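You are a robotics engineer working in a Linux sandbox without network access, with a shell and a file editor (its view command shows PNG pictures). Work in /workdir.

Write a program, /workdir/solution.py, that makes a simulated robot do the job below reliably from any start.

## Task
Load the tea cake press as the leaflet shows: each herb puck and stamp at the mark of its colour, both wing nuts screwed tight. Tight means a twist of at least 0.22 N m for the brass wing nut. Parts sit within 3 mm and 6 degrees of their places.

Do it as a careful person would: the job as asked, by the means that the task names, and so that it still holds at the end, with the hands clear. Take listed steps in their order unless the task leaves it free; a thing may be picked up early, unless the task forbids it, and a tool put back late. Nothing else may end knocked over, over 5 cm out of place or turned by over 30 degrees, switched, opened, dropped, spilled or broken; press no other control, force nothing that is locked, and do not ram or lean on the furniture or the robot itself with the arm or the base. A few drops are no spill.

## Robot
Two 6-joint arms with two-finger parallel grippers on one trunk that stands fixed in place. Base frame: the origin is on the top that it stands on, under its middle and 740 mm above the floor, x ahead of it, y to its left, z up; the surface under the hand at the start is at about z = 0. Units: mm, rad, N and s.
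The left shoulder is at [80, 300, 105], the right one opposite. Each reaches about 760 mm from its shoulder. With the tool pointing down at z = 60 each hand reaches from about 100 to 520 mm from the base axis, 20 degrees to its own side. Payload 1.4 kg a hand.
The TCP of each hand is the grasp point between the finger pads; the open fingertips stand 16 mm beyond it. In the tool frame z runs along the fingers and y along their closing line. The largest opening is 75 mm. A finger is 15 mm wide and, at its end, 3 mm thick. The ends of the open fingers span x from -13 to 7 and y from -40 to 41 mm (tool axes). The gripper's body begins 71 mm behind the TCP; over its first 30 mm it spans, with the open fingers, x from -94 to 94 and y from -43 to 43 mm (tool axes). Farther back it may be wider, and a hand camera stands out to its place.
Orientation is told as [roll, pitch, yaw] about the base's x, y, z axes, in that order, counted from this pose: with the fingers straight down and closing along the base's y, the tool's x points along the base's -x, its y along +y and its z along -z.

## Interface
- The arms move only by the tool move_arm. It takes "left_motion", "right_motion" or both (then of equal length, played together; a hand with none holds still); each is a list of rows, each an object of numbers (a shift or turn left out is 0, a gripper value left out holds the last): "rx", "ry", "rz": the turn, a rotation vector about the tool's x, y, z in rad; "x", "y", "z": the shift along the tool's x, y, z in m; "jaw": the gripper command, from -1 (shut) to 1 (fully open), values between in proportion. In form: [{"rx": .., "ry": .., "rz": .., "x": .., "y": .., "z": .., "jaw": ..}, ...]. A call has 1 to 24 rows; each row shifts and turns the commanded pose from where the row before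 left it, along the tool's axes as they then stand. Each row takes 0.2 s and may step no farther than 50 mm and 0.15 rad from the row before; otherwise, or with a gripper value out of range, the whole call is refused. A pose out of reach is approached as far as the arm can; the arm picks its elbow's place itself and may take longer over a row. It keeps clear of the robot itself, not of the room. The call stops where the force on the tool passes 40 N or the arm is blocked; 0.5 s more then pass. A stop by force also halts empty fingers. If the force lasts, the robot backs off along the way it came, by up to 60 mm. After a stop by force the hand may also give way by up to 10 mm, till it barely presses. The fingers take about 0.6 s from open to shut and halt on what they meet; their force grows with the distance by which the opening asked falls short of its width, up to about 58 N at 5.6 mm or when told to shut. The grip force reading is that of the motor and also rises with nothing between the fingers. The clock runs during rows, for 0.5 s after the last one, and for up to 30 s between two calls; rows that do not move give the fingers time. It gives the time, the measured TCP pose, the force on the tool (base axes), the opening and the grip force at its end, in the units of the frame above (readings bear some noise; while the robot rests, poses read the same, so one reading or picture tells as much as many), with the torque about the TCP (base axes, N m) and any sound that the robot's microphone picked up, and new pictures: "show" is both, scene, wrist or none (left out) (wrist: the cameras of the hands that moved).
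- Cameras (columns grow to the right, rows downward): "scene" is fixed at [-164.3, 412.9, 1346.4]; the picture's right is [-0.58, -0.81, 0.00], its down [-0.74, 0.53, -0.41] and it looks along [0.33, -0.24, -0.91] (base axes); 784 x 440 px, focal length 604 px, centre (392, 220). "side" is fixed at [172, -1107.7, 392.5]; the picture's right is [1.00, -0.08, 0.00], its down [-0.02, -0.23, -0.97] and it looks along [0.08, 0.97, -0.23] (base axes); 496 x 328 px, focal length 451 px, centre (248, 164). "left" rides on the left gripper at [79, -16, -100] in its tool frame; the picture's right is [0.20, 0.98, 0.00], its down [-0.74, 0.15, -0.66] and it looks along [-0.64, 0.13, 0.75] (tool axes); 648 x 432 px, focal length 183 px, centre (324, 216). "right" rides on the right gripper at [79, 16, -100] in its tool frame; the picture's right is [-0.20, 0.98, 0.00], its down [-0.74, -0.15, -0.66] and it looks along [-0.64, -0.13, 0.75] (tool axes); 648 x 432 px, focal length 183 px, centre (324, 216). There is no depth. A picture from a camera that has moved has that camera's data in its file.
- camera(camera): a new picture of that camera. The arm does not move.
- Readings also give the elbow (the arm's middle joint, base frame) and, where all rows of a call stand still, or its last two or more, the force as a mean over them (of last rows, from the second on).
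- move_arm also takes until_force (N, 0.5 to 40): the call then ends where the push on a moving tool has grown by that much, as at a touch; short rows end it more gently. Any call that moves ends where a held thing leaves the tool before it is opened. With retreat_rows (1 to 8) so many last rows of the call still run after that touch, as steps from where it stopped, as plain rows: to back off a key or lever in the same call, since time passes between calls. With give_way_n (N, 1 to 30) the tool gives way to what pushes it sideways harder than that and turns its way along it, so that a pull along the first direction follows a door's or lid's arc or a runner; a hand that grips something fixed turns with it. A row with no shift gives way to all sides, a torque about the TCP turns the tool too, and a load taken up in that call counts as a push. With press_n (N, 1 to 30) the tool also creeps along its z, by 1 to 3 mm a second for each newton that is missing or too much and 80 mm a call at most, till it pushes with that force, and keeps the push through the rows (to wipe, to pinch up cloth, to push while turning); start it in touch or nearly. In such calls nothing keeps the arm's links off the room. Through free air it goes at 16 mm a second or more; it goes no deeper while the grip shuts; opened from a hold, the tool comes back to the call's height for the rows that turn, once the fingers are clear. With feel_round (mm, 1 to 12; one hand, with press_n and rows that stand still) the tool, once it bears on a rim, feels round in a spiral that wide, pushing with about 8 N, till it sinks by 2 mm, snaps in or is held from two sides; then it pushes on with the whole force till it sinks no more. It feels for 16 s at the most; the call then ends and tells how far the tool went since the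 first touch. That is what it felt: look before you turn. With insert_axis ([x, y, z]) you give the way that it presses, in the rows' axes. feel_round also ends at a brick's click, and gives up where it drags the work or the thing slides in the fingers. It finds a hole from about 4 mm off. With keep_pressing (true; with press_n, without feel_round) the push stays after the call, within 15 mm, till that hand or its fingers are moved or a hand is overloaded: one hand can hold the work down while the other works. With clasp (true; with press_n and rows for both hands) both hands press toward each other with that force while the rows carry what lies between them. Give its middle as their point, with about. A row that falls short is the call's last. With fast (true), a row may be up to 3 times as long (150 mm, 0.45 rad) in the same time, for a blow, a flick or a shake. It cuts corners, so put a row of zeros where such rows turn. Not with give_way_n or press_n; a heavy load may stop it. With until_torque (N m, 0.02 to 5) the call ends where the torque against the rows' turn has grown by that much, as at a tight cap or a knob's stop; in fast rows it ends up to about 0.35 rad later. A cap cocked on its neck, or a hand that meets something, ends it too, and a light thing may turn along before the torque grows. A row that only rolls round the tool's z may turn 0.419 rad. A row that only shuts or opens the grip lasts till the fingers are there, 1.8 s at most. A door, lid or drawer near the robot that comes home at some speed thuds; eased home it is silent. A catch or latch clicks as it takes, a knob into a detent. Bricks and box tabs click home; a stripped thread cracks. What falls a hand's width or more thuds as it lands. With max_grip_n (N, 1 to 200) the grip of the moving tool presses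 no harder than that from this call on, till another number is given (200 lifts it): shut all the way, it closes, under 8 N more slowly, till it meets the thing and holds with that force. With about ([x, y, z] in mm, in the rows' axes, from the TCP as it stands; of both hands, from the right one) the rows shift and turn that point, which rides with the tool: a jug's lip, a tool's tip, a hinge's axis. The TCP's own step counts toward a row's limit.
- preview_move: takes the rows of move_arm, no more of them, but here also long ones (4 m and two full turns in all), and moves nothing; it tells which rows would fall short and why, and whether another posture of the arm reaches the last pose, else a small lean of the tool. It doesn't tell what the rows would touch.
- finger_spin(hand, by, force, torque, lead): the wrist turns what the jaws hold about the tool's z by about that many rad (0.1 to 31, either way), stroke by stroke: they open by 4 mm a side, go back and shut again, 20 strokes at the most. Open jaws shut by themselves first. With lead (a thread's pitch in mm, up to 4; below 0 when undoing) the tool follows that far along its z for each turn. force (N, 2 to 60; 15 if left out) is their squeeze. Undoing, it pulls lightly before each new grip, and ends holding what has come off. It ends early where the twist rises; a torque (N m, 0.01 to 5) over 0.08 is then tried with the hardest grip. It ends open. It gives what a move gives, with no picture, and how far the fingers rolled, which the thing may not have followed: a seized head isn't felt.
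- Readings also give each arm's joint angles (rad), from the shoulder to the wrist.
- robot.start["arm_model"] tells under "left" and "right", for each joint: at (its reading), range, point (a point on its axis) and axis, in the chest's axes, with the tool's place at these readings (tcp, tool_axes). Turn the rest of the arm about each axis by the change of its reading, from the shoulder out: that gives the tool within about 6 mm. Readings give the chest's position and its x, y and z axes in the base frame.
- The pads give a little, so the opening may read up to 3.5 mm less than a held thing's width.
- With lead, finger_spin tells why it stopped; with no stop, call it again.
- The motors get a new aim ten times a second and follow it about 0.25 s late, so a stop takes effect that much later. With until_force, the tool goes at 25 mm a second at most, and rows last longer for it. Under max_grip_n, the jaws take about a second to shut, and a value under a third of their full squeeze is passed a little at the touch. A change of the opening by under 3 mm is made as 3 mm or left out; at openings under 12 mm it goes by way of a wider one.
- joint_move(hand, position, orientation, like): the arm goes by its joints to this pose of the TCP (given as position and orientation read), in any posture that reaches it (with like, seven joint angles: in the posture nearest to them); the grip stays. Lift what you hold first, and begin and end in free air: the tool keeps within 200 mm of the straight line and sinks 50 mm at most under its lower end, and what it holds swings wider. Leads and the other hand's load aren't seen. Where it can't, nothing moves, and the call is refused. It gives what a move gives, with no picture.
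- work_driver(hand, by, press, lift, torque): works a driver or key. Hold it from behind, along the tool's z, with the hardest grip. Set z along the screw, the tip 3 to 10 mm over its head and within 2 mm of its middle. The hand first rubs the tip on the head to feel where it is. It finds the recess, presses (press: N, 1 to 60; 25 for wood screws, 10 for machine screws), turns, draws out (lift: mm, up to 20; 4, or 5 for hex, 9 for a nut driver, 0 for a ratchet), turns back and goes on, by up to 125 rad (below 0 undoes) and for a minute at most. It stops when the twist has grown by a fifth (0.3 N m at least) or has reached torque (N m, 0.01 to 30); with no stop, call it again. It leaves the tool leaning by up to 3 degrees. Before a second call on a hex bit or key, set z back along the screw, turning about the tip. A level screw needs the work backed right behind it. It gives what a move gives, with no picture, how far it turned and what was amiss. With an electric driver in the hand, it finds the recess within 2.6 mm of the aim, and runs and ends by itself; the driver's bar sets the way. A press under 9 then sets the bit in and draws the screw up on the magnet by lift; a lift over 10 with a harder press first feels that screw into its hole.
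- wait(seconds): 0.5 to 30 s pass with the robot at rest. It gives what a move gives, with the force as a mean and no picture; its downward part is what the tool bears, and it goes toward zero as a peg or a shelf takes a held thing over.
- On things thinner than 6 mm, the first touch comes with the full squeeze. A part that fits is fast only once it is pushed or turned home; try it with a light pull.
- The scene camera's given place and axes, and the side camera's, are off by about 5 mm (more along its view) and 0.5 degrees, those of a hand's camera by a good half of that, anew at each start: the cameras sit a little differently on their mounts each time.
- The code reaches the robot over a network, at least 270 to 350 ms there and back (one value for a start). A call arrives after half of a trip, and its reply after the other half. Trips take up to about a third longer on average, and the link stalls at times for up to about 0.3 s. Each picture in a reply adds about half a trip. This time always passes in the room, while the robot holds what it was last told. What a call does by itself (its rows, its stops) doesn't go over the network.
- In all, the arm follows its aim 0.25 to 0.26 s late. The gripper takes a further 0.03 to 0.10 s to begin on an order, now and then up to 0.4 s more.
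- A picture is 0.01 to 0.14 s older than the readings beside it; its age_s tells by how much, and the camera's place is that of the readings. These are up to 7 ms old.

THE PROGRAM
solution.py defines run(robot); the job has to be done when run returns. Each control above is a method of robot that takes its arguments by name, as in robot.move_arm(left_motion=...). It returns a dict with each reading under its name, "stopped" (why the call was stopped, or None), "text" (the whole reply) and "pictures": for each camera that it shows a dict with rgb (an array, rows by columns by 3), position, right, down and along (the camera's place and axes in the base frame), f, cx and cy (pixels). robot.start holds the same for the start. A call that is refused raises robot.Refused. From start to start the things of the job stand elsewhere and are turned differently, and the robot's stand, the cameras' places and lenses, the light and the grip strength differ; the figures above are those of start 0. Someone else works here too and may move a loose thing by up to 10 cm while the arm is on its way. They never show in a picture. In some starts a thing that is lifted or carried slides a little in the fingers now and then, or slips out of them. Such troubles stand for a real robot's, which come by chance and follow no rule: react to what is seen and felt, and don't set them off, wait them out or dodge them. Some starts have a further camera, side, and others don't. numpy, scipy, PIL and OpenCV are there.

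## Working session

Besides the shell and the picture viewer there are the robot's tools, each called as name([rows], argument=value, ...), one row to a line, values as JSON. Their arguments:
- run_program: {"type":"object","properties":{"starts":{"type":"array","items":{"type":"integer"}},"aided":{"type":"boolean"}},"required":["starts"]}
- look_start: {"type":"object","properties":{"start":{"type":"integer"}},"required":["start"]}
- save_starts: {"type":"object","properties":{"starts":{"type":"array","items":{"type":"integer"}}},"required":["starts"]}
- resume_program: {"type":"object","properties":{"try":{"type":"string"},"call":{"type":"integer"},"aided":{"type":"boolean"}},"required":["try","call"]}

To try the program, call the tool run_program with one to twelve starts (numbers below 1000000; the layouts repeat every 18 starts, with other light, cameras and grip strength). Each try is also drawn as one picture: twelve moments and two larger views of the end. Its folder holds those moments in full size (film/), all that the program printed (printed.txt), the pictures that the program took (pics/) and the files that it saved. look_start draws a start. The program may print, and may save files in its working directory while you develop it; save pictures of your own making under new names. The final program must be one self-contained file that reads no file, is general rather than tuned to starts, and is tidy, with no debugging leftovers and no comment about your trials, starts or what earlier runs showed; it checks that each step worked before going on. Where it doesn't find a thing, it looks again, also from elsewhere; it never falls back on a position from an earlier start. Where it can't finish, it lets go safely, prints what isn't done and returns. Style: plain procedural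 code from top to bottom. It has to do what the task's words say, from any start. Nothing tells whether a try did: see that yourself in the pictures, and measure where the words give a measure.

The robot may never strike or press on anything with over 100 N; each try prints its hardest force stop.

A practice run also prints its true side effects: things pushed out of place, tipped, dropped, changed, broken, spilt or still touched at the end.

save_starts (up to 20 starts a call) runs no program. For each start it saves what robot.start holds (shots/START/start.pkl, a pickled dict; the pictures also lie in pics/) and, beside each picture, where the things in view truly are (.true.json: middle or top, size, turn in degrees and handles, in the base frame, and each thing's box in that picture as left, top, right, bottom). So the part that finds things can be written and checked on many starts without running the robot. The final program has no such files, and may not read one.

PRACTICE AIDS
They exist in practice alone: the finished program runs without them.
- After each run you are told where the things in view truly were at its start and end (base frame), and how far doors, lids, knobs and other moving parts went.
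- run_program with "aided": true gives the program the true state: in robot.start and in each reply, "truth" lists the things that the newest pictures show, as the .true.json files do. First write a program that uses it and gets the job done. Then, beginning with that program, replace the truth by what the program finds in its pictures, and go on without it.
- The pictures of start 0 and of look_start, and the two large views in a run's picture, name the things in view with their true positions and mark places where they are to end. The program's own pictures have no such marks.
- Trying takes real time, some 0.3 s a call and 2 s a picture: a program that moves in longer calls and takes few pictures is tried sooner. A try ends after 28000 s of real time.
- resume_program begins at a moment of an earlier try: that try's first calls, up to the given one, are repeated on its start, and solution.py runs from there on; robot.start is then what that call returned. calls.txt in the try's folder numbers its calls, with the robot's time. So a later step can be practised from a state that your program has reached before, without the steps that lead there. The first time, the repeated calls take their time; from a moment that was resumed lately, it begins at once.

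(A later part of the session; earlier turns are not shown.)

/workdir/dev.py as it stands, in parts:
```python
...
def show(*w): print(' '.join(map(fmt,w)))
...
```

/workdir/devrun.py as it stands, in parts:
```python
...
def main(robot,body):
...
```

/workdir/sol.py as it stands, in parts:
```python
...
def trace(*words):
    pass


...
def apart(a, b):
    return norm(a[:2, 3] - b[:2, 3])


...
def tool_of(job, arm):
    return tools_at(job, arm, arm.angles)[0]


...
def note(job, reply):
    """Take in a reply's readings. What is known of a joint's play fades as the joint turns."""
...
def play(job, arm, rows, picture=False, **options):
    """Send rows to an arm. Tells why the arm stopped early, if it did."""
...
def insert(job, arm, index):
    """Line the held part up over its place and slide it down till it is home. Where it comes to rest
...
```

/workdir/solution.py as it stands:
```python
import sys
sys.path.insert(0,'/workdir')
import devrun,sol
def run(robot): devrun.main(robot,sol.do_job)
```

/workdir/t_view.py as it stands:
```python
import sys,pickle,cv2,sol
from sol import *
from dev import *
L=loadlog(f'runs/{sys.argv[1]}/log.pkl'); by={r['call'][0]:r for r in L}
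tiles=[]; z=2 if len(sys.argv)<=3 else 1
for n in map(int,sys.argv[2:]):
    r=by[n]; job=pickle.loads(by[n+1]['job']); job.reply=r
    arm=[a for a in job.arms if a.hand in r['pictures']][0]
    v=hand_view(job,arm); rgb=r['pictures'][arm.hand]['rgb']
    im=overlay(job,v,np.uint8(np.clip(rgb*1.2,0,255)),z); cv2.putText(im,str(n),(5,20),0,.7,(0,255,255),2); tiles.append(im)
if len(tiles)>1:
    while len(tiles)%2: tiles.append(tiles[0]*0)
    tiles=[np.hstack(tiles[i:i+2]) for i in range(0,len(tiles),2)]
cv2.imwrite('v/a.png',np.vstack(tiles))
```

View /workdir/v/a.png

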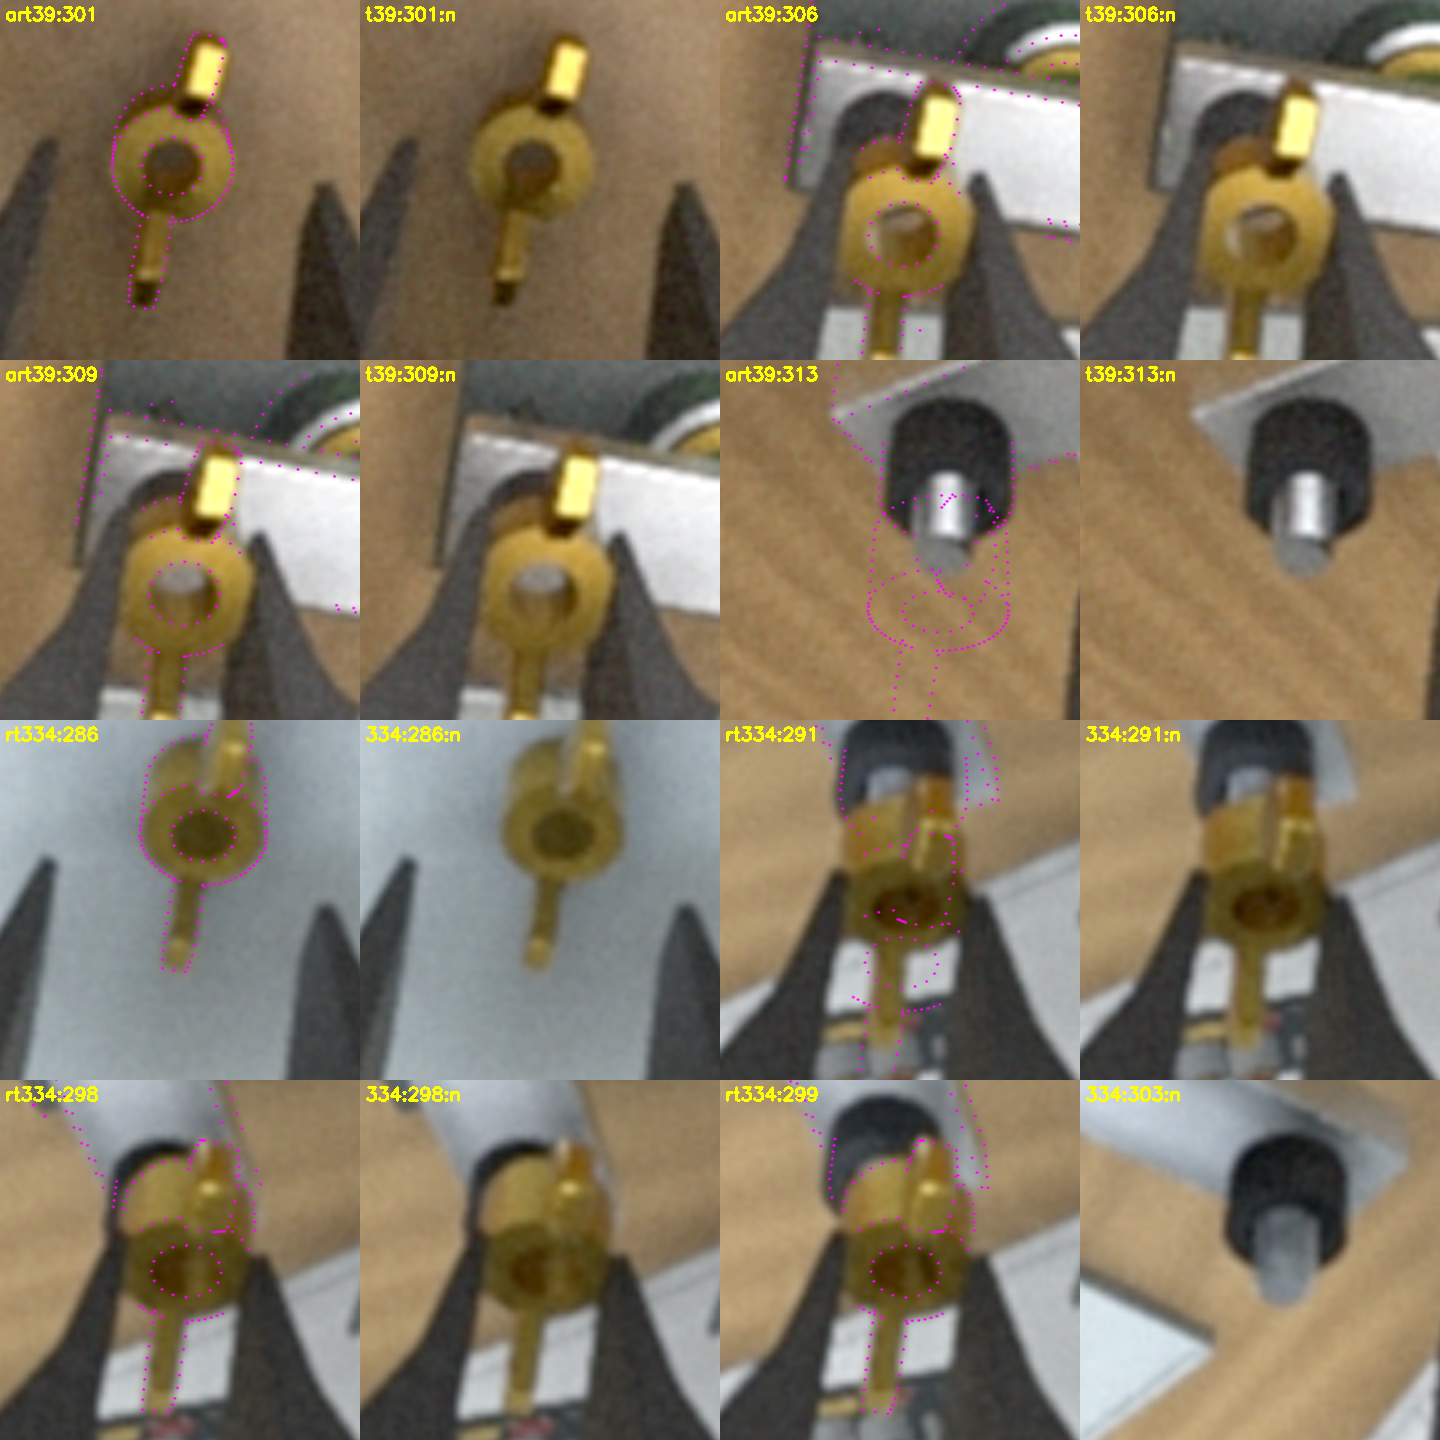

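```bash
cd /workdir && cat > t_ns.py <<'E'
import glob,re,sys,numpy as np
np.set_printoptions(precision=2,suppress=True,linewidth=170)
rows=[];H={}
num=lambda l:[float(x) for x in re.findall(r'-?\d+\.\d+',l)]
for f in sorted(sum([glob.glob(f'runs/{p}*/trace.txt') for p in sys.argv[1:]],[])):
    Ls=[l for l in open(f).read().split('\n') if ' landmark ' not in l and l]; kind=None
    for i,l in enumerate(Ls):
        w=l.split()
        if w[1]=='held':
            kind=w[2]; m=float(w[3]); v=float(w[5])
            if Ls[i+1].split()[1]=='slid': m=max(m,float(Ls[i+1].split()[3]))
            if v>0.4: H.setdefault(kind,[]).append((m,f[5:-10],w[0]))
        if w[1]=='inserted' and kind=='nut' and i+6<len(Ls) and 'until_torque' in Ls[i+2]:
            mv=[x for x in Ls[:i] if ' > ' in x][-1]
            P=lambda x:num(x[x.index('['):])
            a,b,c,d=P(mv),P(Ls[i+1]),P(Ls[i+2]),P(Ls[i+3])
            nut=[x for x in Ls[i+4:i+14] if x.split()[1]=='nut']
            q=num(nut[0]) if nut else [0]*12
            rows.append((f[5:-10],w[0],float(w[2]),float(w[3]),num(l)[-1],a[5],b[5],c[5],b[2]-a[2],c[2]-b[2],d[2]-c[2],q[0],q[9]-114.5,'stopped' in mv))
A=np.array([r[2:] for r in rows],float); names='aside height bias Fins Fpress Fturn dzpress dzturn dzopen match seenz stopped'.split()
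print(len(A))
for n,c in zip(names,A.T): print(n.ljust(8),np.percentile(c,[0,2,10,50,90,98,100]))
for r in sorted(rows,key=lambda r:-(r[3]-r[4]+r[8]+r[9]))[:10]: print(r[:2],np.array(r[2:],float))
for k,v in H.items():
    v.sort(); print(k,len(v),np.percentile([x[0] for x in v],[0,1,2,5,10,50]),[x for x in v if x[0]<0.25][:14])
E
python t_ns.py 033 034 035 036 037 038 039 040 041 042
```

```text
144
aside    [0.1  0.16 0.32 0.85 1.49 1.78 3.11]
height   [-2.03 -1.36 -0.67  0.29  1.1   1.32  4.43]
bias     [0.   0.   0.   0.   0.   1.17 6.  ]
Fins     [-3.1  -0.73  0.63  5.35  8.97 10.31 11.  ]
Fpress   [ 3.5   3.6   5.4   9.25 12.5  15.07 16.3 ]
Fturn    [-0.7   0.39  2.5   7.55 12.04 13.51 15.9 ]
dzpress  [-1.3 -1.2 -0.5 -0.3 -0.2 -0.1  0. ]
dzturn   [-1.6  -1.1  -0.7  -0.1   0.5   1.43  1.7 ]
dzopen   [-4.3  -3.63 -2.87 -1.1   0.4   1.11  1.8 ]
match    [0.09 0.39 0.52 0.59 0.64 0.66 0.68]
seenz    [-1.7  -1.24 -0.6   0.3   1.2   1.6   3.3 ]
stopped  [0. 0. 0. 0. 1. 1. 1.]
('042_start39', '309') [ 0.97  1.1   0.    4.3   6.3   2.5  -0.4   1.7   0.2   0.09  0.9   0.  ]
('034_start211', '302') [ 0.77  0.33  0.    0.7  10.2   9.2  -0.3   1.7  -1.8   0.61  0.1   1.  ]
('040_start319', '292') [ 0.15  0.38  0.    0.5   4.1   4.6  -0.1   1.3  -0.5   0.56  0.9   1.  ]
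('040_start319', '209') [ 0.59  0.89  0.    4.8   9.    7.3  -0.3   0.9  -2.2   0.63  0.9   0.  ]
('034_start211', '199') [ 0.36  0.75  0.    5.2   9.5   8.7  -0.2   0.9  -3.4   0.58  0.3   0.  ]
('040_start315', '231') [ 1.42  0.59  0.    6.4  11.8  10.2  -0.4   1.2  -3.6   0.63  0.4   0.  ]
('042_start332', '218') [ 1.34  1.25  0.   -0.7   9.6   9.2  -0.2   0.2   0.3   0.61  1.5   1.  ]
('039_start301', '308') [ 0.57 -0.24  0.    8.1  14.1  12.7  -0.2   1.6  -3.4   0.67  0.7   0.  ]
('034_start207', '190') [ 1.13  1.2   0.    6.    5.4  11.   -0.4   0.3  -2.8   0.62  0.1   0.  ]
('039_start305', '190') [ 0.8   1.26  0.    1.8   9.6   0.3  -0.3   0.    0.    0.65  1.2   1.  ]
ring 834 [0.17 0.23 0.25 0.29 0.35 0.56] [(0.17, '041_start153', '40'), (0.19, '039_start307', '15'), (0.2, '041_start153', '36'), (0.2, '041_start153', '37'), (0.21, '039_start307', '11'), (0.22, '034_start203', '29'), (0.22, '034_start204', '16'), (0.22, '041_start153', '39'), (0.23, '034_start204', '19'), (0.23, '041_start153', '38'), (0.23, '041_start312', '19'), (0.23, '041_start312', '20'), (0.24, '034_start204', '17'), (0.24, '039_start307', '12')]
puck 598 [0.3  0.34 0.37 0.42 0.46 0.57] []
stamp 783 [0.19 0.24 0.27 0.42 0.48 0.58] [(0.19, '040_start316', '119'), (0.22, '040_start316', '103'), (0.22, '040_start316', '111'), (0.22, '040_start316', '116'), (0.23, '040_start316', '113'), (0.24, '040_start316', '104'), (0.24, '040_start316', '115'), (0.24, '040_start316', '117'), (0.24, '040_start316', '118')]
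beam 324 [0.3  0.31 0.31 0.33 0.34 0.66] []
collar 506 [0.26 0.28 0.28 0.3  0.31 0.39] []
nut 635 [0.11 0.16 0.27 0.3  0.35 0.46] [(0.11, '042_start334', '292'), (0.11, '042_start334', '293'), (0.12, '042_start334', '291'), (0.12, '042_start334', '295'), (0.13, '042_start334', '294'), (0.13, '042_start334', '296'), (0.15, '042_start334', '297'), (0.19, '042_start39', '215'), (0.22, '042_start39', '216'), (0.24, '042_start39', '197'), (0.24, '042_start39', '214')]
```

```bash
cd /workdir && awk '$1>=190 && $1<=228' runs/042_start39/trace.txt | grep -v "landmark board" | cut -c1-170; awk '$1>=305 && $1<=313' runs/042_start39/trace.txt | grep landmark
```

```text
190 > move_arm right 2  [235.8 -303.6 52.6] F [-0.4 -0.4 0.7] Mz 0.00 gap 39.40 0.10 
190 part nut None 0.59 1.00 1.00 [0.2 -0.2 -0.3 | 0.3 0.3 0.6]
191 > move_arm right 2  [235.3 -303.1 27.4] F [0.3 1.0 1.5] Mz -0.02 gap 39.40 0.00 
192 > move_arm right 1 {'max_grip_n': 58} [235.6 -302.9 26.7] F [-1.3 -0.4 0.0] Mz -0.03 gap 18.70 59.00 
192 gripped nut 18.70 [0.8 -0.7 1.0 | 0.2 0.2 0.3]
193 > move_arm right 2  [236.0 -302.8 46.4] F [0.7 0.6 -2.4] Mz -0.01 gap 18.70 59.00 
195 > move_arm left 16  [187.2 459.6 170.5] F [0.7 1.3 0.9] Mz 0.03 gap 28.50 0.00 
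196 > move_arm right 24  [195.2 -16.4 83.8] F [0.5 0.4 1.0] Mz -0.02 gap 18.70 58.90 
197 > move_arm right 3  [195.3 -16.2 34.0] F [0.1 0.1 0.2] Mz -0.02 gap 18.70 58.70 
197 held nut 0.24 0.88 0.63 [0.1 0.4 -0.3 | -0.2 -0.1 0.6]
197 slid nut 0.24 [1.2 0.2 -1.5 | -0.1 -0.8 1.0]
198 > move_arm right 3 {'until_force': 12} [196.2 -16.0 23.6] F [-0.7 -0.3 1.4] Mz 0.02 gap 18.70 58.70 stopped in row 3 (right hand): the force on the tool changed by as
199 > move_arm right 1  [196.1 -16.1 23.2] F [0.7 -0.1 0.8] Mz -0.03 gap 32.80 0.00 
200 > move_arm right 2  [196.4 -16.1 51.4] F [-0.4 -1.0 -1.6] Mz 0.04 gap 32.80 0.00 
202 > move_arm right 23  [202.8 -452.5 173.9] F [0.9 -1.4 1.0] Mz -0.01 gap 32.80 0.00 
203 > move_arm left 24  [196.2 -4.9 108.5] F [0.6 0.5 2.1] Mz 0.00 gap 38.60 0.10 
204 > move_arm left 3  [195.5 -5.2 66.4] F [0.1 0.5 1.0] Mz 0.02 gap 38.60 0.00 
204 part nut None 0.37 1.00 1.00 [5.0 2.4 -0.4 | -0.9 0.4 -0.7]
205 > move_arm left 2  [195.9 -5.9 45.7] F [-0.7 -0.6 1.4] Mz 0.01 gap 38.60 0.20 
205 part nut None 0.34 1.00 1.00 [4.6 0.7 -0.4 | 0.0 0.4 1.5]
206 > move_arm left 2  [195.8 -6.8 18.9] F [-2.1 3.9 -0.4] Mz 0.01 gap 38.60 0.00 
207 > move_arm left 1  [196.4 -7.4 20.0] F [0.1 -1.5 -0.2] Mz 0.02 gap 38.60 0.10 
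208 > move_arm left 1  [195.3 -5.2 21.4] F [1.3 -4.2 -0.6] Mz 0.03 gap 38.60 0.10 
209 > move_arm left 1  [195.5 -7.1 20.9] F [-1.3 4.0 0.6] Mz -0.04 gap 38.60 0.10 
210 > move_arm left 1 {'max_grip_n': 58} [195.7 -6.6 20.5] F [-0.9 1.1 -0.1] Mz -0.02 gap 18.30 59.60 
210 gripped nut 18.30 [-0.2 0.1 0.1 | 0.0 0.0 0.1]
211 > move_arm left 2  [195.7 -6.5 39.3] F [-0.1 0.1 -1.2] Mz -0.03 gap 18.30 59.30 
213 > move_arm left 19  [181.3 151.4 152.1] F [0.8 -1.0 0.1] Mz -0.02 gap 18.30 59.50 
213 landmark bed 0.70 0.45 5.47 [-0.5 0.1 0.3 | 0.1 0.2 0.3]
213 held nut 0.35 0.92 0.72 [-4.0 0.4 -1.1 | -0.0 -0.8 -0.3]
213 slid nut 0.25 [-3.7 -0.0 -1.4 | 0.1 0.6 -15.5]
213 ERR [-4.5 0.9 25.0 | 0.1 -0.8 -0.5]
214 > move_arm left 2  [184.3 149.3 143.9] F [0.5 -0.1 0.5] Mz -0.01 gap 18.30 59.30 
214 landmark bed 0.70 0.45 1.61 [-0.6 -0.5 -0.3 | -0.0 0.2 -0.1]
214 held nut 0.10 0.45 0.64 [1.0 0.3 0.5 | -0.1 0.5 0.9]
214 slid nut 0.24 [-4.7 -0.0 -0.6 | -0.1 0.2 -15.4]
214 ERR [-0.7 1.2 16.9 | 0.0 -0.8 -0.1]
215 > move_arm left 2  [185.8 147.3 142.8] F [-1.4 0.2 -1.6] Mz 0.01 gap 18.30 59.20 
215 landmark bed 0.72 0.44 0.64 [-0.2 0.3 -0.1 | 0.1 0.1 0.0]
215 held nut 0.11 0.47 0.64 [0.8 0.2 0.1 | -0.0 0.5 1.3]
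215 slid nut 0.19 [-4.4 -0.0 -0.7 | -0.1 -0.5 -18.0]
215 ERR [1.5 0.3 15.8 | 0.1 0.1 -0.1]
216 > move_arm left 2  [184.5 147.3 142.6] F [-0.1 0.5 0.4] Mz -0.05 gap 18.30 59.20 
216 landmark bed 0.72 0.45 3.15 [-0.5 -1.1 0.1 | -0.1 0.0 -0.1]
216 held nut 0.11 0.42 0.64 [0.8 0.4 0.9 | -0.2 -0.1 0.6]
216 slid nut 0.22 [-5.1 -0.1 -0.3 | 0.1 1.2 -17.4]
216 ERR [0.4 0.3 15.4 | 0.2 0.1 0.0]
217 > move_arm left 3 {'until_force': 12} [185.1 147.3 134.1] F [1.7 -2.0 1.8] Mz 0.02 gap 18.30 58.70 
217 landmark bed 0.71 0.45 1.10 [0.1 0.5 -0.0 | 0.1 -0.0 0.0]
217 held nut 0.50 0.99 0.72 [-4.0 0.2 -1.2 | -0.1 -1.4 0.5]
217 slid nut 0.31 [-5.6 0.1 0.2 | 0.1 0.9 -15.1]
217 ERR [1.1 0.2 7.1 | 0.1 -0.8 1.2]
217 inserted 1.13 -1.43 [0.0 0.0 0.0]
218 > move_arm left 1  [184.9 147.1 134.0] F [0.9 -1.2 5.6] Mz 0.02 gap 18.30 59.00 
219 > move_arm left 6 {'until_torque': 0.25} [183.2 144.9 133.8] F [0.0 -2.1 5.2] Mz 0.04 gap 18.30 58.80 
220 > move_arm left 1  [182.3 145.9 132.6] F [1.8 -1.0 0.2] Mz 0.02 gap 60.50 0.10 
221 > move_arm left 2 {'fast': True} [182.9 150.9 132.1] F [0.3 -1.7 1.8] Mz 0.01 gap 60.50 0.00 
221 landmark bed 0.64 0.40 2.79 [0.0 -0.7 -0.4 | -0.0 0.0 0.2]
221 nut 0.58 [-0.5 -0.3 1.3 | -0.1 -0.0 -1.5] [-101.6 -0.3 114.1] 0.21 0.16
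222 > move_arm left 1  [182.2 151.7 132.9] F [-0.7 -1.2 -0.8] Mz 0.06 gap 60.50 0.00 
223 > move_arm left 1 {'max_grip_n': 25} [181.3 151.1 132.5] F [0.1 0.6 0.3] Mz 0.00 gap 19.10 23.30 
224 > move_arm left 1  [181.2 151.1 132.4] F [1.0 -1.5 4.7] Mz 0.00 gap 19.10 23.30 
225 > move_arm left 5 {'until_torque': 0.15, 'fast': True} [183.5 149.6 131.9] F [-2.2 1.3 3.6] Mz 0.07 gap 19.10 23.40 
226 > move_arm left 1  [184.7 150.1 131.7] F [-0.4 -0.7 0.4] Mz -0.02 gap 60.50 0.00 
227 > move_arm left 10 {'fast': True} [178.8 147.3 132.5] F [-0.4 0.9 -1.1] Mz 0.02 gap 60.50 0.00 
227 landmark bed 0.65 0.53 6.54 [0.6 1.1 -0.5 | 0.4 -0.3 0.1]
227 nut 0.64 [0.4 -1.0 1.5 | 0.0 -0.0 0.9] [-102.7 0.2 115.3] 0.60 0.45
228 > move_arm left 1  [178.8 147.7 133.1] F [0.1 -1.1 -0.8] Mz 0.00 gap 60.50 0.00 
306 landmark bed 0.82 0.57 11.51 [0.6 4.8 2.5 | 0.3 -0.4 -0.2]
307 landmark bed 0.76 0.59 5.02 [-0.0 0.2 1.0 | 0.2 -0.1 -0.1]
308 landmark bed 0.78 0.58 0.66 [0.3 0.2 -0.3 | 0.1 -0.1 0.0]
309 landmark bed 0.75 0.58 1.07 [-0.2 0.6 0.0 | 0.1 0.0 -0.0]
313 landmark bed 0.68 0.26 14.17 [0.1 5.4 -0.0 | 0.1 0.1 0.2]
313 landmark bed 0.69 0.26 1.01 [0.2 5.5 -0.6 | -0.1 -0.2 -0.1]
```

```bash
cd /workdir && cat > x_feel.py <<'E'
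import sys
sys.path.insert(0,'/workdir')
import devrun,sol,dev
from sol import *
def truth(job,arm,tag):
    r=job.robot.camera(camera=arm.hand); T=[dev.tt(t)+(t,) for t in r['truth']]
    r2=job.robot.camera(camera='scene'); T+=[dev.tt(t)+(t,) for t in r2['truth']]
    bed=[t[2] for t in T if t[0]=='bed'][0]
    for k,c,pl,t in T:
        if k=='nut' and apart(pl,tool_of(job,arm))<60: dev.show(tag,(inv(bed)@pl)[:3,3],t['centre'],'tilt',t['tilt'],'read',np.array(job.reply[arm.hand+'_position']),'F',np.array(job.reply[arm.hand+'_wrist_force'])); break
def body(job):
    arm=[a for a in job.arms if a.part is not None][0]
    note(job,job.reply)
    truth(job,arm,'inserted')
    axis=(tool_of(job,arm)[:3,:3].T@(0,0,-1)).tolist()
    t0=job.reply['clock']
    play(job,arm,[{}],press_n=8,feel_round=3,insert_axis=axis)
    print(job.reply['text'][:900]); print('took',job.reply['clock']-t0)
    truth(job,arm,'felt')
def run(robot): devrun.main(robot,body)
E
cp x_feel.py solution.py; echo "042_start39 309" > resume.txt; sed -n 305,314p runs/042_start39/calls.txt | cut -c1-150
```

```text
305 687.1 s move_arm
306 690.6 s move_arm
307 692.1 s move_arm
308 693.7 s move_arm
309 695.5 s move_arm
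310 696.8 s move_arm
311 698.8 s move_arm
312 700.5 s move_arm
313 701.9 s move_arm
314 703.6 s move_arm
```

resume_program(try="042_start39", call=309, aided=true)

```text
start 39: the program ran to its end; ended at 715 s after 5 calls; force stops 0; side effects: press nut is still touched; picture: runs/043_start39/film.png
truly, at the start (base frame, mm): press bed middle [279.0, 140.0, 59.0], turned -3.0 degrees; mould ring middle [234.0, 441.0, 25.0], turned -90.0 degrees; hawthorn puck middle [305.0, 275.0, 16.0], turned -90.0 degrees; red stamp middle [367.0, -192.0, 27.0], turned -95.0 degrees; mould ring middle [234.0, 358.0, 25.0], turned -90.0 degrees; chrysanthemum puck middle [307.0, 460.0, 16.0], turned 160.0 degrees; yellow stamp middle [311.0, -324.0, 27.0], turned 49.0 degrees; mould ring middle [234.0, 275.0, 25.0], turned -90.0 degrees; mint puck middle [307.0, 367.0, 16.0], turned 77.0 degrees; green stamp middle [341.0, -138.0, 27.0], turned -90.0 degrees; press beam middle [367.0, 358.0, 15.0], turned -90.0 degrees; black collar middle [277.0, -213.0, 15.0], turned -128.0 degrees; black collar middle [404.0, -239.0, 7.0], turned 180.0 degrees; brass wing nut middle [283.0, -105.0, 20.0], turned 150.0 degrees; brass wing nut middle [236.0, -307.0, 20.0], turned 102.0 degrees; mould board middle [294.0, 358.0, 6.0], turned -90.0 degrees
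truly, at the end (base frame, mm): press bed middle [279.0, 140.0, 59.0], turned -3.0 degrees; mould ring middle [333.0, 138.0, 35.0], turned -115.0 degrees; hawthorn puck middle [225.0, 143.0, 32.0], turned -127.0 degrees; red stamp middle [227.0, 143.0, 59.0], turned -65.0 degrees; mould ring middle [279.0, 140.0, 35.0], turned -154.0 degrees; chrysanthemum puck middle [280.0, 139.0, 32.0], turned 56.0 degrees; yellow stamp middle [279.0, 140.0, 59.0], turned 116.0 degrees; mould ring middle [226.0, 143.0, 35.0], turned -131.0 degrees; mint puck middle [332.0, 138.0, 32.0], turned 54.0 degrees; green stamp middle [334.0, 138.0, 59.0], turned -24.0 degrees; press beam middle [279.0, 139.0, 85.0], turned 177.0 degrees; black collar middle [177.0, 145.0, 99.0], turned -93.0 degrees; black collar middle [381.0, 134.0, 99.0], turned -106.0 degrees; brass wing nut middle [382.0, 131.0, 131.0], turned 86.0 degrees; brass wing nut middle [178.0, 146.0, 118.0], turned 38.0 degrees; press leaflet middle [586.0, -50.0, 133.0], turned -99.0 degrees
inserted [103.3 -3.6 118.0] [382.0, 131.0, 130.0] tilt 1 read [382.2 132.3 134.3] F [3.8 0.6 4.5]
clock: 713.8
left_position: [382.7, 134.3, 132.7]
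left_orientation: [-0.005, 0.299, 1.496]
left_wrist_force: [-2.8, 0.8, 6.8]
left_mean force: [-0.66, 1.59, 8.78]
left_moment: [-0.07, -0.04, 0.03]
left_finger_gap: 18.7
left_grasp_force: 59.4
left_joint angles: [0.225, 0.234, 0.0, 1.613, 1.243, 1.278, 1.728]
left_elbow: [139.1, 282.1, 362.1]
right_position: [200.4, -451.2, 173.2]
right_orientation: [-0.002, 0.019, -0.892]
right_wrist_force: [0.4, 0.7, 0.1]
right_mean force: [-0.13, 0.03, -0.05]
right_moment: [0.03, 0.0, 0.01]
right_finger_gap: 33.1
right_grasp_force: 0.1
right_joint angles: [-0.834, -0.051, 0.0, 1.686, 1.525, 1.571, 0.058]
right_elbow: [65.0, -304.8, 369.0]
left joints allow a turn about the tool's z of: [4.014, -0.175]
the left tool went since the first touch: [0.1, 0.9, 0.5]
chest position: [0.1, -0.1, 104.9]
chest axes: [[1.0, 0.0, 0.0001], [0.0, 1.0, 0.0], [-0.0001, 0
took 18.299999999999955
felt [103.3 -3.6 117.0] [382.0, 131.0, 131.0] tilt 4 read [382.7 134.3 132.7] F [-2.8 0.8 6.8]
calls 314 pics 5 real 41 s cpu 1 clock 713.8
```

```bash
cd /workdir && python t_view.py 042_start39 309 && python - <<'E'
import cv2
im=cv2.imread('/workdir/v/a.png'); cv2.imwrite('/workdir/v/a.png',cv2.resize(im[:520,330:1100],None,fx=1.8,fy=1.8,interpolation=cv2.INTER_CUBIC))
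E
```

```text
(no output)
```

View /workdir/v/a.png

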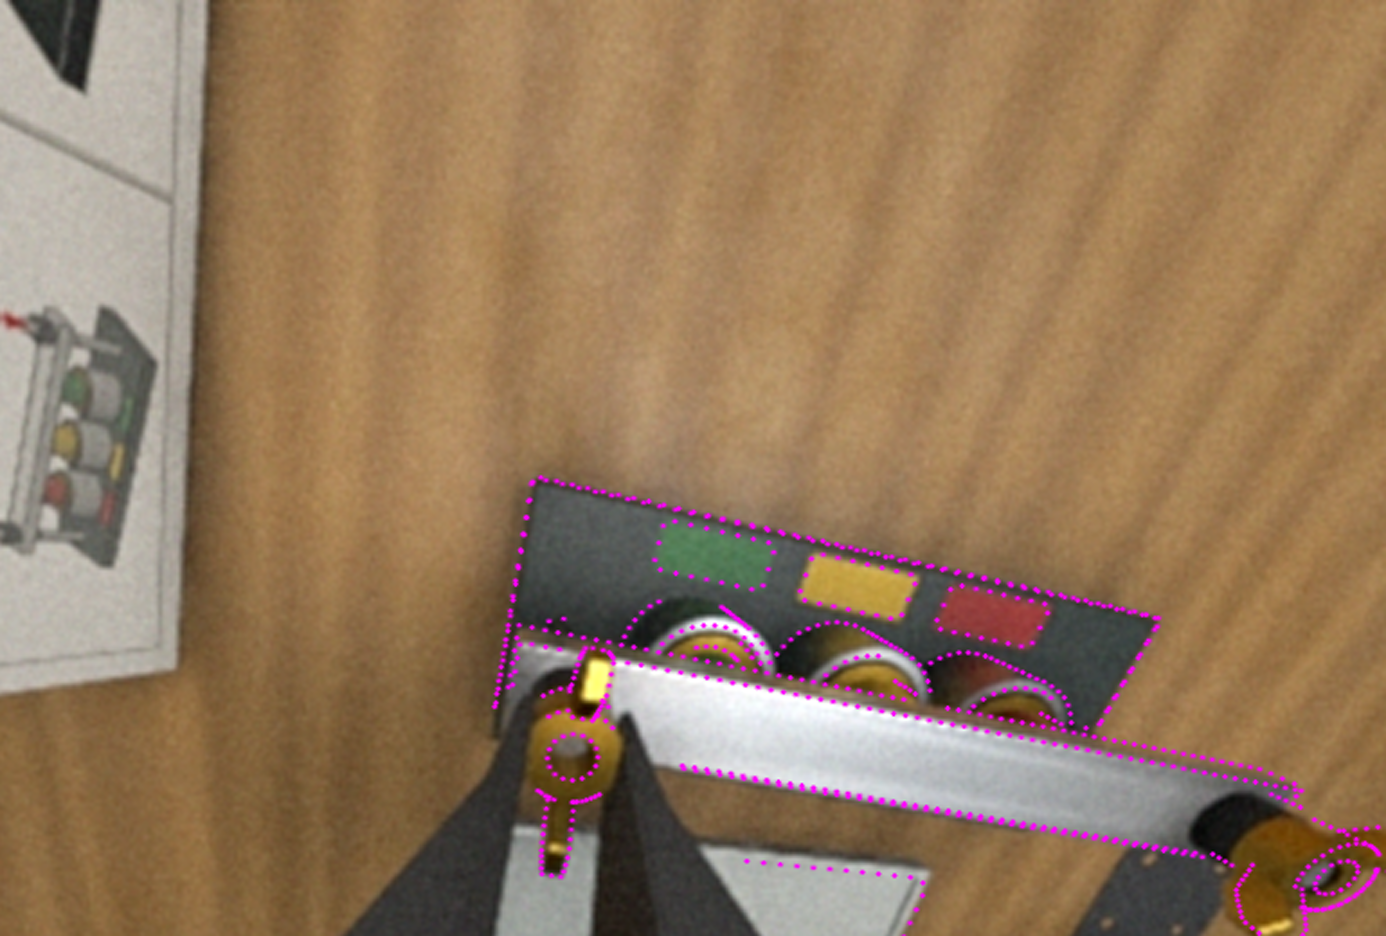

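```bash
cd /workdir && awk '$1>=313' runs/042_start39/trace.txt | grep -v "landmark\| > " | cut -c1-170 | tail -42; grep -h " slid " runs/03[3-9]*/trace.txt runs/04[0-2]*/trace.txt | wc -l; python - <<'E'
import glob,re
for f in sorted(glob.glob('/workdir/runs/03[3-9]*/trace.txt')+glob.glob('/workdir/runs/04[0-2]*/trace.txt')):
    Ls=open(f).read().split('\n')
    for a,b in zip(Ls,Ls[1:]):
        if ' slid ' in b and float(b.split()[3])>max(float(a.split()[3])+0.15,0.35): print(f[14:-10],a.split()[3],b)
E
```

```text
351 candidate nut None 0.25 0.76 0.71 [300.8 80.9 -0.2] True True
351 candidate nut tilted by 90 degrees None 0.29 0.98 0.83 [267.8 115.7 19.3] False True
351 candidate nut tilted by 90 degrees None 0.29 0.95 0.93 [299.0 66.7 -0.2] True True
351 candidate nut tilted by 90 degrees None 0.24 0.99 0.85 [272.7 115.5 19.4] False True
351 candidate nut tilted by 180 degrees None 0.23 0.91 0.69 [279.2 106.0 17.8] False True
352 candidate nut tilted by 140 degrees None 0.39 0.89 0.88 [309.7 74.9 -0.2] True True
352 candidate nut tilted by 90 degrees None 0.35 0.95 0.91 [297.3 66.7 0.1] True True
352 candidate nut None 0.25 0.76 0.93 [299.5 65.3 0.1] True True
352 candidate nut tilted by 180 degrees None 0.30 0.89 0.87 [305.3 72.5 0.3] True True
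352 candidate nut tilted by 140 degrees None 0.24 0.75 0.93 [290.7 64.4 -1.4] True True
353 candidate nut tilted by 90 degrees None 0.40 0.87 0.95 [298.2 65.9 0.2] True True
353 candidate nut None 0.24 0.93 1.00 [312.1 66.6 -0.2] True True
353 candidate nut None 0.22 0.70 0.78 [282.4 98.7 17.7] False True
353 candidate nut tilted by 90 degrees None 0.21 0.98 0.95 [269.7 112.6 19.5] False True
353 candidate nut tilted by 180 degrees None 0.20 0.71 0.95 [276.9 104.0 16.9] False True
355 candidate nut None 0.25 0.99 1.00 [263.3 78.4 17.7] True True
355 candidate nut None 0.20 0.95 0.85 [278.8 77.3 17.6] True True
360 candidate nut None 0.22 0.96 1.00 [298.6 34.0 0.4] True True
361 candidate nut None 0.27 1.00 0.57 [298.8 77.2 -0.3] True True
361 candidate nut None 0.24 0.92 1.00 [308.3 57.5 -0.5] True True
362 candidate nut tilted by 90 degrees None 0.36 0.79 0.86 [288.3 71.6 -0.5] True True
362 candidate nut None 0.28 1.00 0.65 [301.1 83.4 0.5] True True
362 candidate nut tilted by 140 degrees None 0.36 1.00 0.67 [293.2 77.3 -0.5] True True
362 candidate nut tilted by 180 degrees None 0.32 0.84 0.88 [293.7 77.4 0.1] True True
362 candidate nut None 0.23 0.95 0.99 [279.9 85.6 17.8] True True
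362 candidate nut tilted by 90 degrees None 0.31 0.93 0.95 [297.9 65.1 0.0] True True
362 candidate nut None 0.23 0.98 1.00 [260.2 87.5 17.5] True True
362 candidate nut None 0.23 0.72 1.00 [314.9 59.5 -0.3] True True
362 candidate nut tilted by 180 degrees None 0.26 0.65 0.90 [294.0 69.6 -0.0] True True
364 candidate nut tilted by 90 degrees None 0.37 0.91 0.76 [318.7 67.8 0.2] True True
364 candidate nut tilted by 90 degrees None 0.36 0.99 0.78 [277.2 113.5 19.0] False True
364 candidate nut None 0.21 0.76 0.68 [297.9 79.5 0.1] True True
364 candidate nut None 0.21 0.77 0.76 [295.5 50.6 0.2] True True
364 candidate nut tilted by 140 degrees None 0.26 0.77 0.93 [310.2 65.9 -0.5] True True
364 candidate nut tilted by 180 degrees None 0.21 0.68 0.76 [303.8 64.6 -0.3] True True
364 candidate nut tilted by 180 degrees None 0.20 0.68 0.77 [303.7 64.7 -0.2] True True
365 candidate nut tilted by 90 degrees None 0.46 0.85 0.71 [297.6 68.0 -0.7] True True
365 candidate nut None 0.29 0.89 0.82 [312.3 65.3 0.0] False False
365 candidate nut tilted by 140 degrees None 0.36 0.71 0.69 [310.6 62.2 0.5] False False
365 candidate nut None 0.21 0.77 0.80 [307.6 66.3 2.0] False False
365 candidate nut tilted by 180 degrees None 0.24 0.79 0.68 [300.5 71.4 -0.2] False False
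365 stand up nut tilted by 90 degrees inf None
1583
033_start137 0.28 413 slid nut 0.64 [0.1 -0.2 1.0 | 0.2 6.5 17.6]
034_start203 0.28 31 slid ring 0.73 [2.9 0.2 -8.9 | -0.0 -1.7 -0.0]
034_start208 0.48 106 slid stamp 0.64 [-0.6 -0.2 -0.9 | 0.3 5.4 -0.0]
034_start210 0.30 30 slid ring 0.48 [1.6 0.5 -4.3 | -0.4 1.6 0.0]
036_start220 0.37 160 slid beam 0.59 [0.4 -0.4 0.4 | 0.4 -0.6 -0.3]
039_start304 0.20 119 slid stamp 0.48 [1.4 -0.1 -3.7 | 0.1 -4.7 -0.0]
039_start308 0.45 114 slid stamp 0.64 [-0.0 0.0 0.4 | -0.1 5.5 0.0]
039_start311 0.31 172 slid beam 0.62 [-0.3 -0.1 -3.2 | 0.4 1.0 0.1]
040_start316 0.37 96 slid stamp 0.53 [-0.5 -0.1 -0.3 | 0.2 4.6 0.0]
041_start20 0.41 137 slid stamp 0.68 [-0.4 -0.4 -0.6 | -0.1 5.9 -0.0]
042_start153 0.28 136 slid beam 0.59 [-0.2 -0.7 -4.1 | -0.3 1.6 -0.2]
042_start312 0.29 62 slid puck 0.47 [0.9 -0.0 -4.4 | -0.0 -0.3 0.0]
042_start334 0.48 118 slid stamp 0.72 [1.7 -0.2 -1.0 | -0.3 -3.8 0.1]
042_start334 0.28 174 slid beam 0.48 [-1.8 0.6 -3.8 | 0.0 -0.2 -0.3]
042_start334 0.13 298 slid nut 0.50 [-1.6 0.1 -9.3 | -0.1 0.0 -0.5]
042_start39 0.48 84 slid stamp 0.65 [1.4 -0.3 -1.0 | 0.0 4.6 -0.0]
```

```bash
cd /workdir && ls && cat final.sh build.sh && ./final.sh && wc -l solution.py src/*.py
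```

```text
__pycache__
bed0.py
bed1.py
build.sh
cal1.py
dev.py
dev_solution.py
devrun.py
e1.py
e2.py
e3.py
ed.py
final.sh
fing.py
fit0.py
geo1.py
geo2.py
geo3.py
geo4.py
io_.py
keep_v1.py
kin.py
mont.py
pics
resume.txt
runs
shots
sol.py
solution.py
src
start0
t_att.py
t_beam.py
t_bedfit.py
t_bias.py
t_carry.py
t_crop.py
t_det.py
t_disc.py
t_disc2.py
t_fall.py
t_first.py
t_fs.py
t_held.py
t_hole.py
t_idle.py
t_ins.py
t_lay.py
t_log.py
t_log2.py
t_log3.py
t_model.py
t_moved.py
t_ns.py
t_nut.py
t_nut2.py
t_opt.py
t_pickz.py
t_plan.py
t_prev.py
t_probe.py
t_r2.py
t_r3.py
t_r4.py
t_reach.py
t_replay.py
t_sits.py
t_su.py
t_tilt.py
t_tilt2.py
t_turns.py
t_view.py
t_x.py
tr.py
tr.sh
v
x_drop.py
x_feel.py
x_sits.py
#!/bin/bash
cd /workdir; ./build.sh
python - <<'P'
import re
s=open('sol.py').read()
s=s.replace('def trace(*words):\n    pass\n\n\n','')
s=re.sub(r'\n *if fit\.quality > 0\.2:\n *trace\(.*','',s)
s=re.sub(r'\n *trace\(.*','',s)
assert not re.search(r'(?<!np\.)trace',s)
compile(s,'s','exec'); open('solution.py','w').write(s)
P
#!/bin/bash
cd /workdir; cat src/[a-z]_*.py > sol.py
  1888 solution.py
   279 src/a_base.py
   293 src/b_vision.py
   203 src/c_arms.py
   223 src/d_look.py
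   203 src/e_move.py
    55 src/f_survey.py
   238 src/g_grasp.py
   168 src/h_insert.py
   176 src/i_nuts.py
    74 src/j_run.py
  3800 total
```

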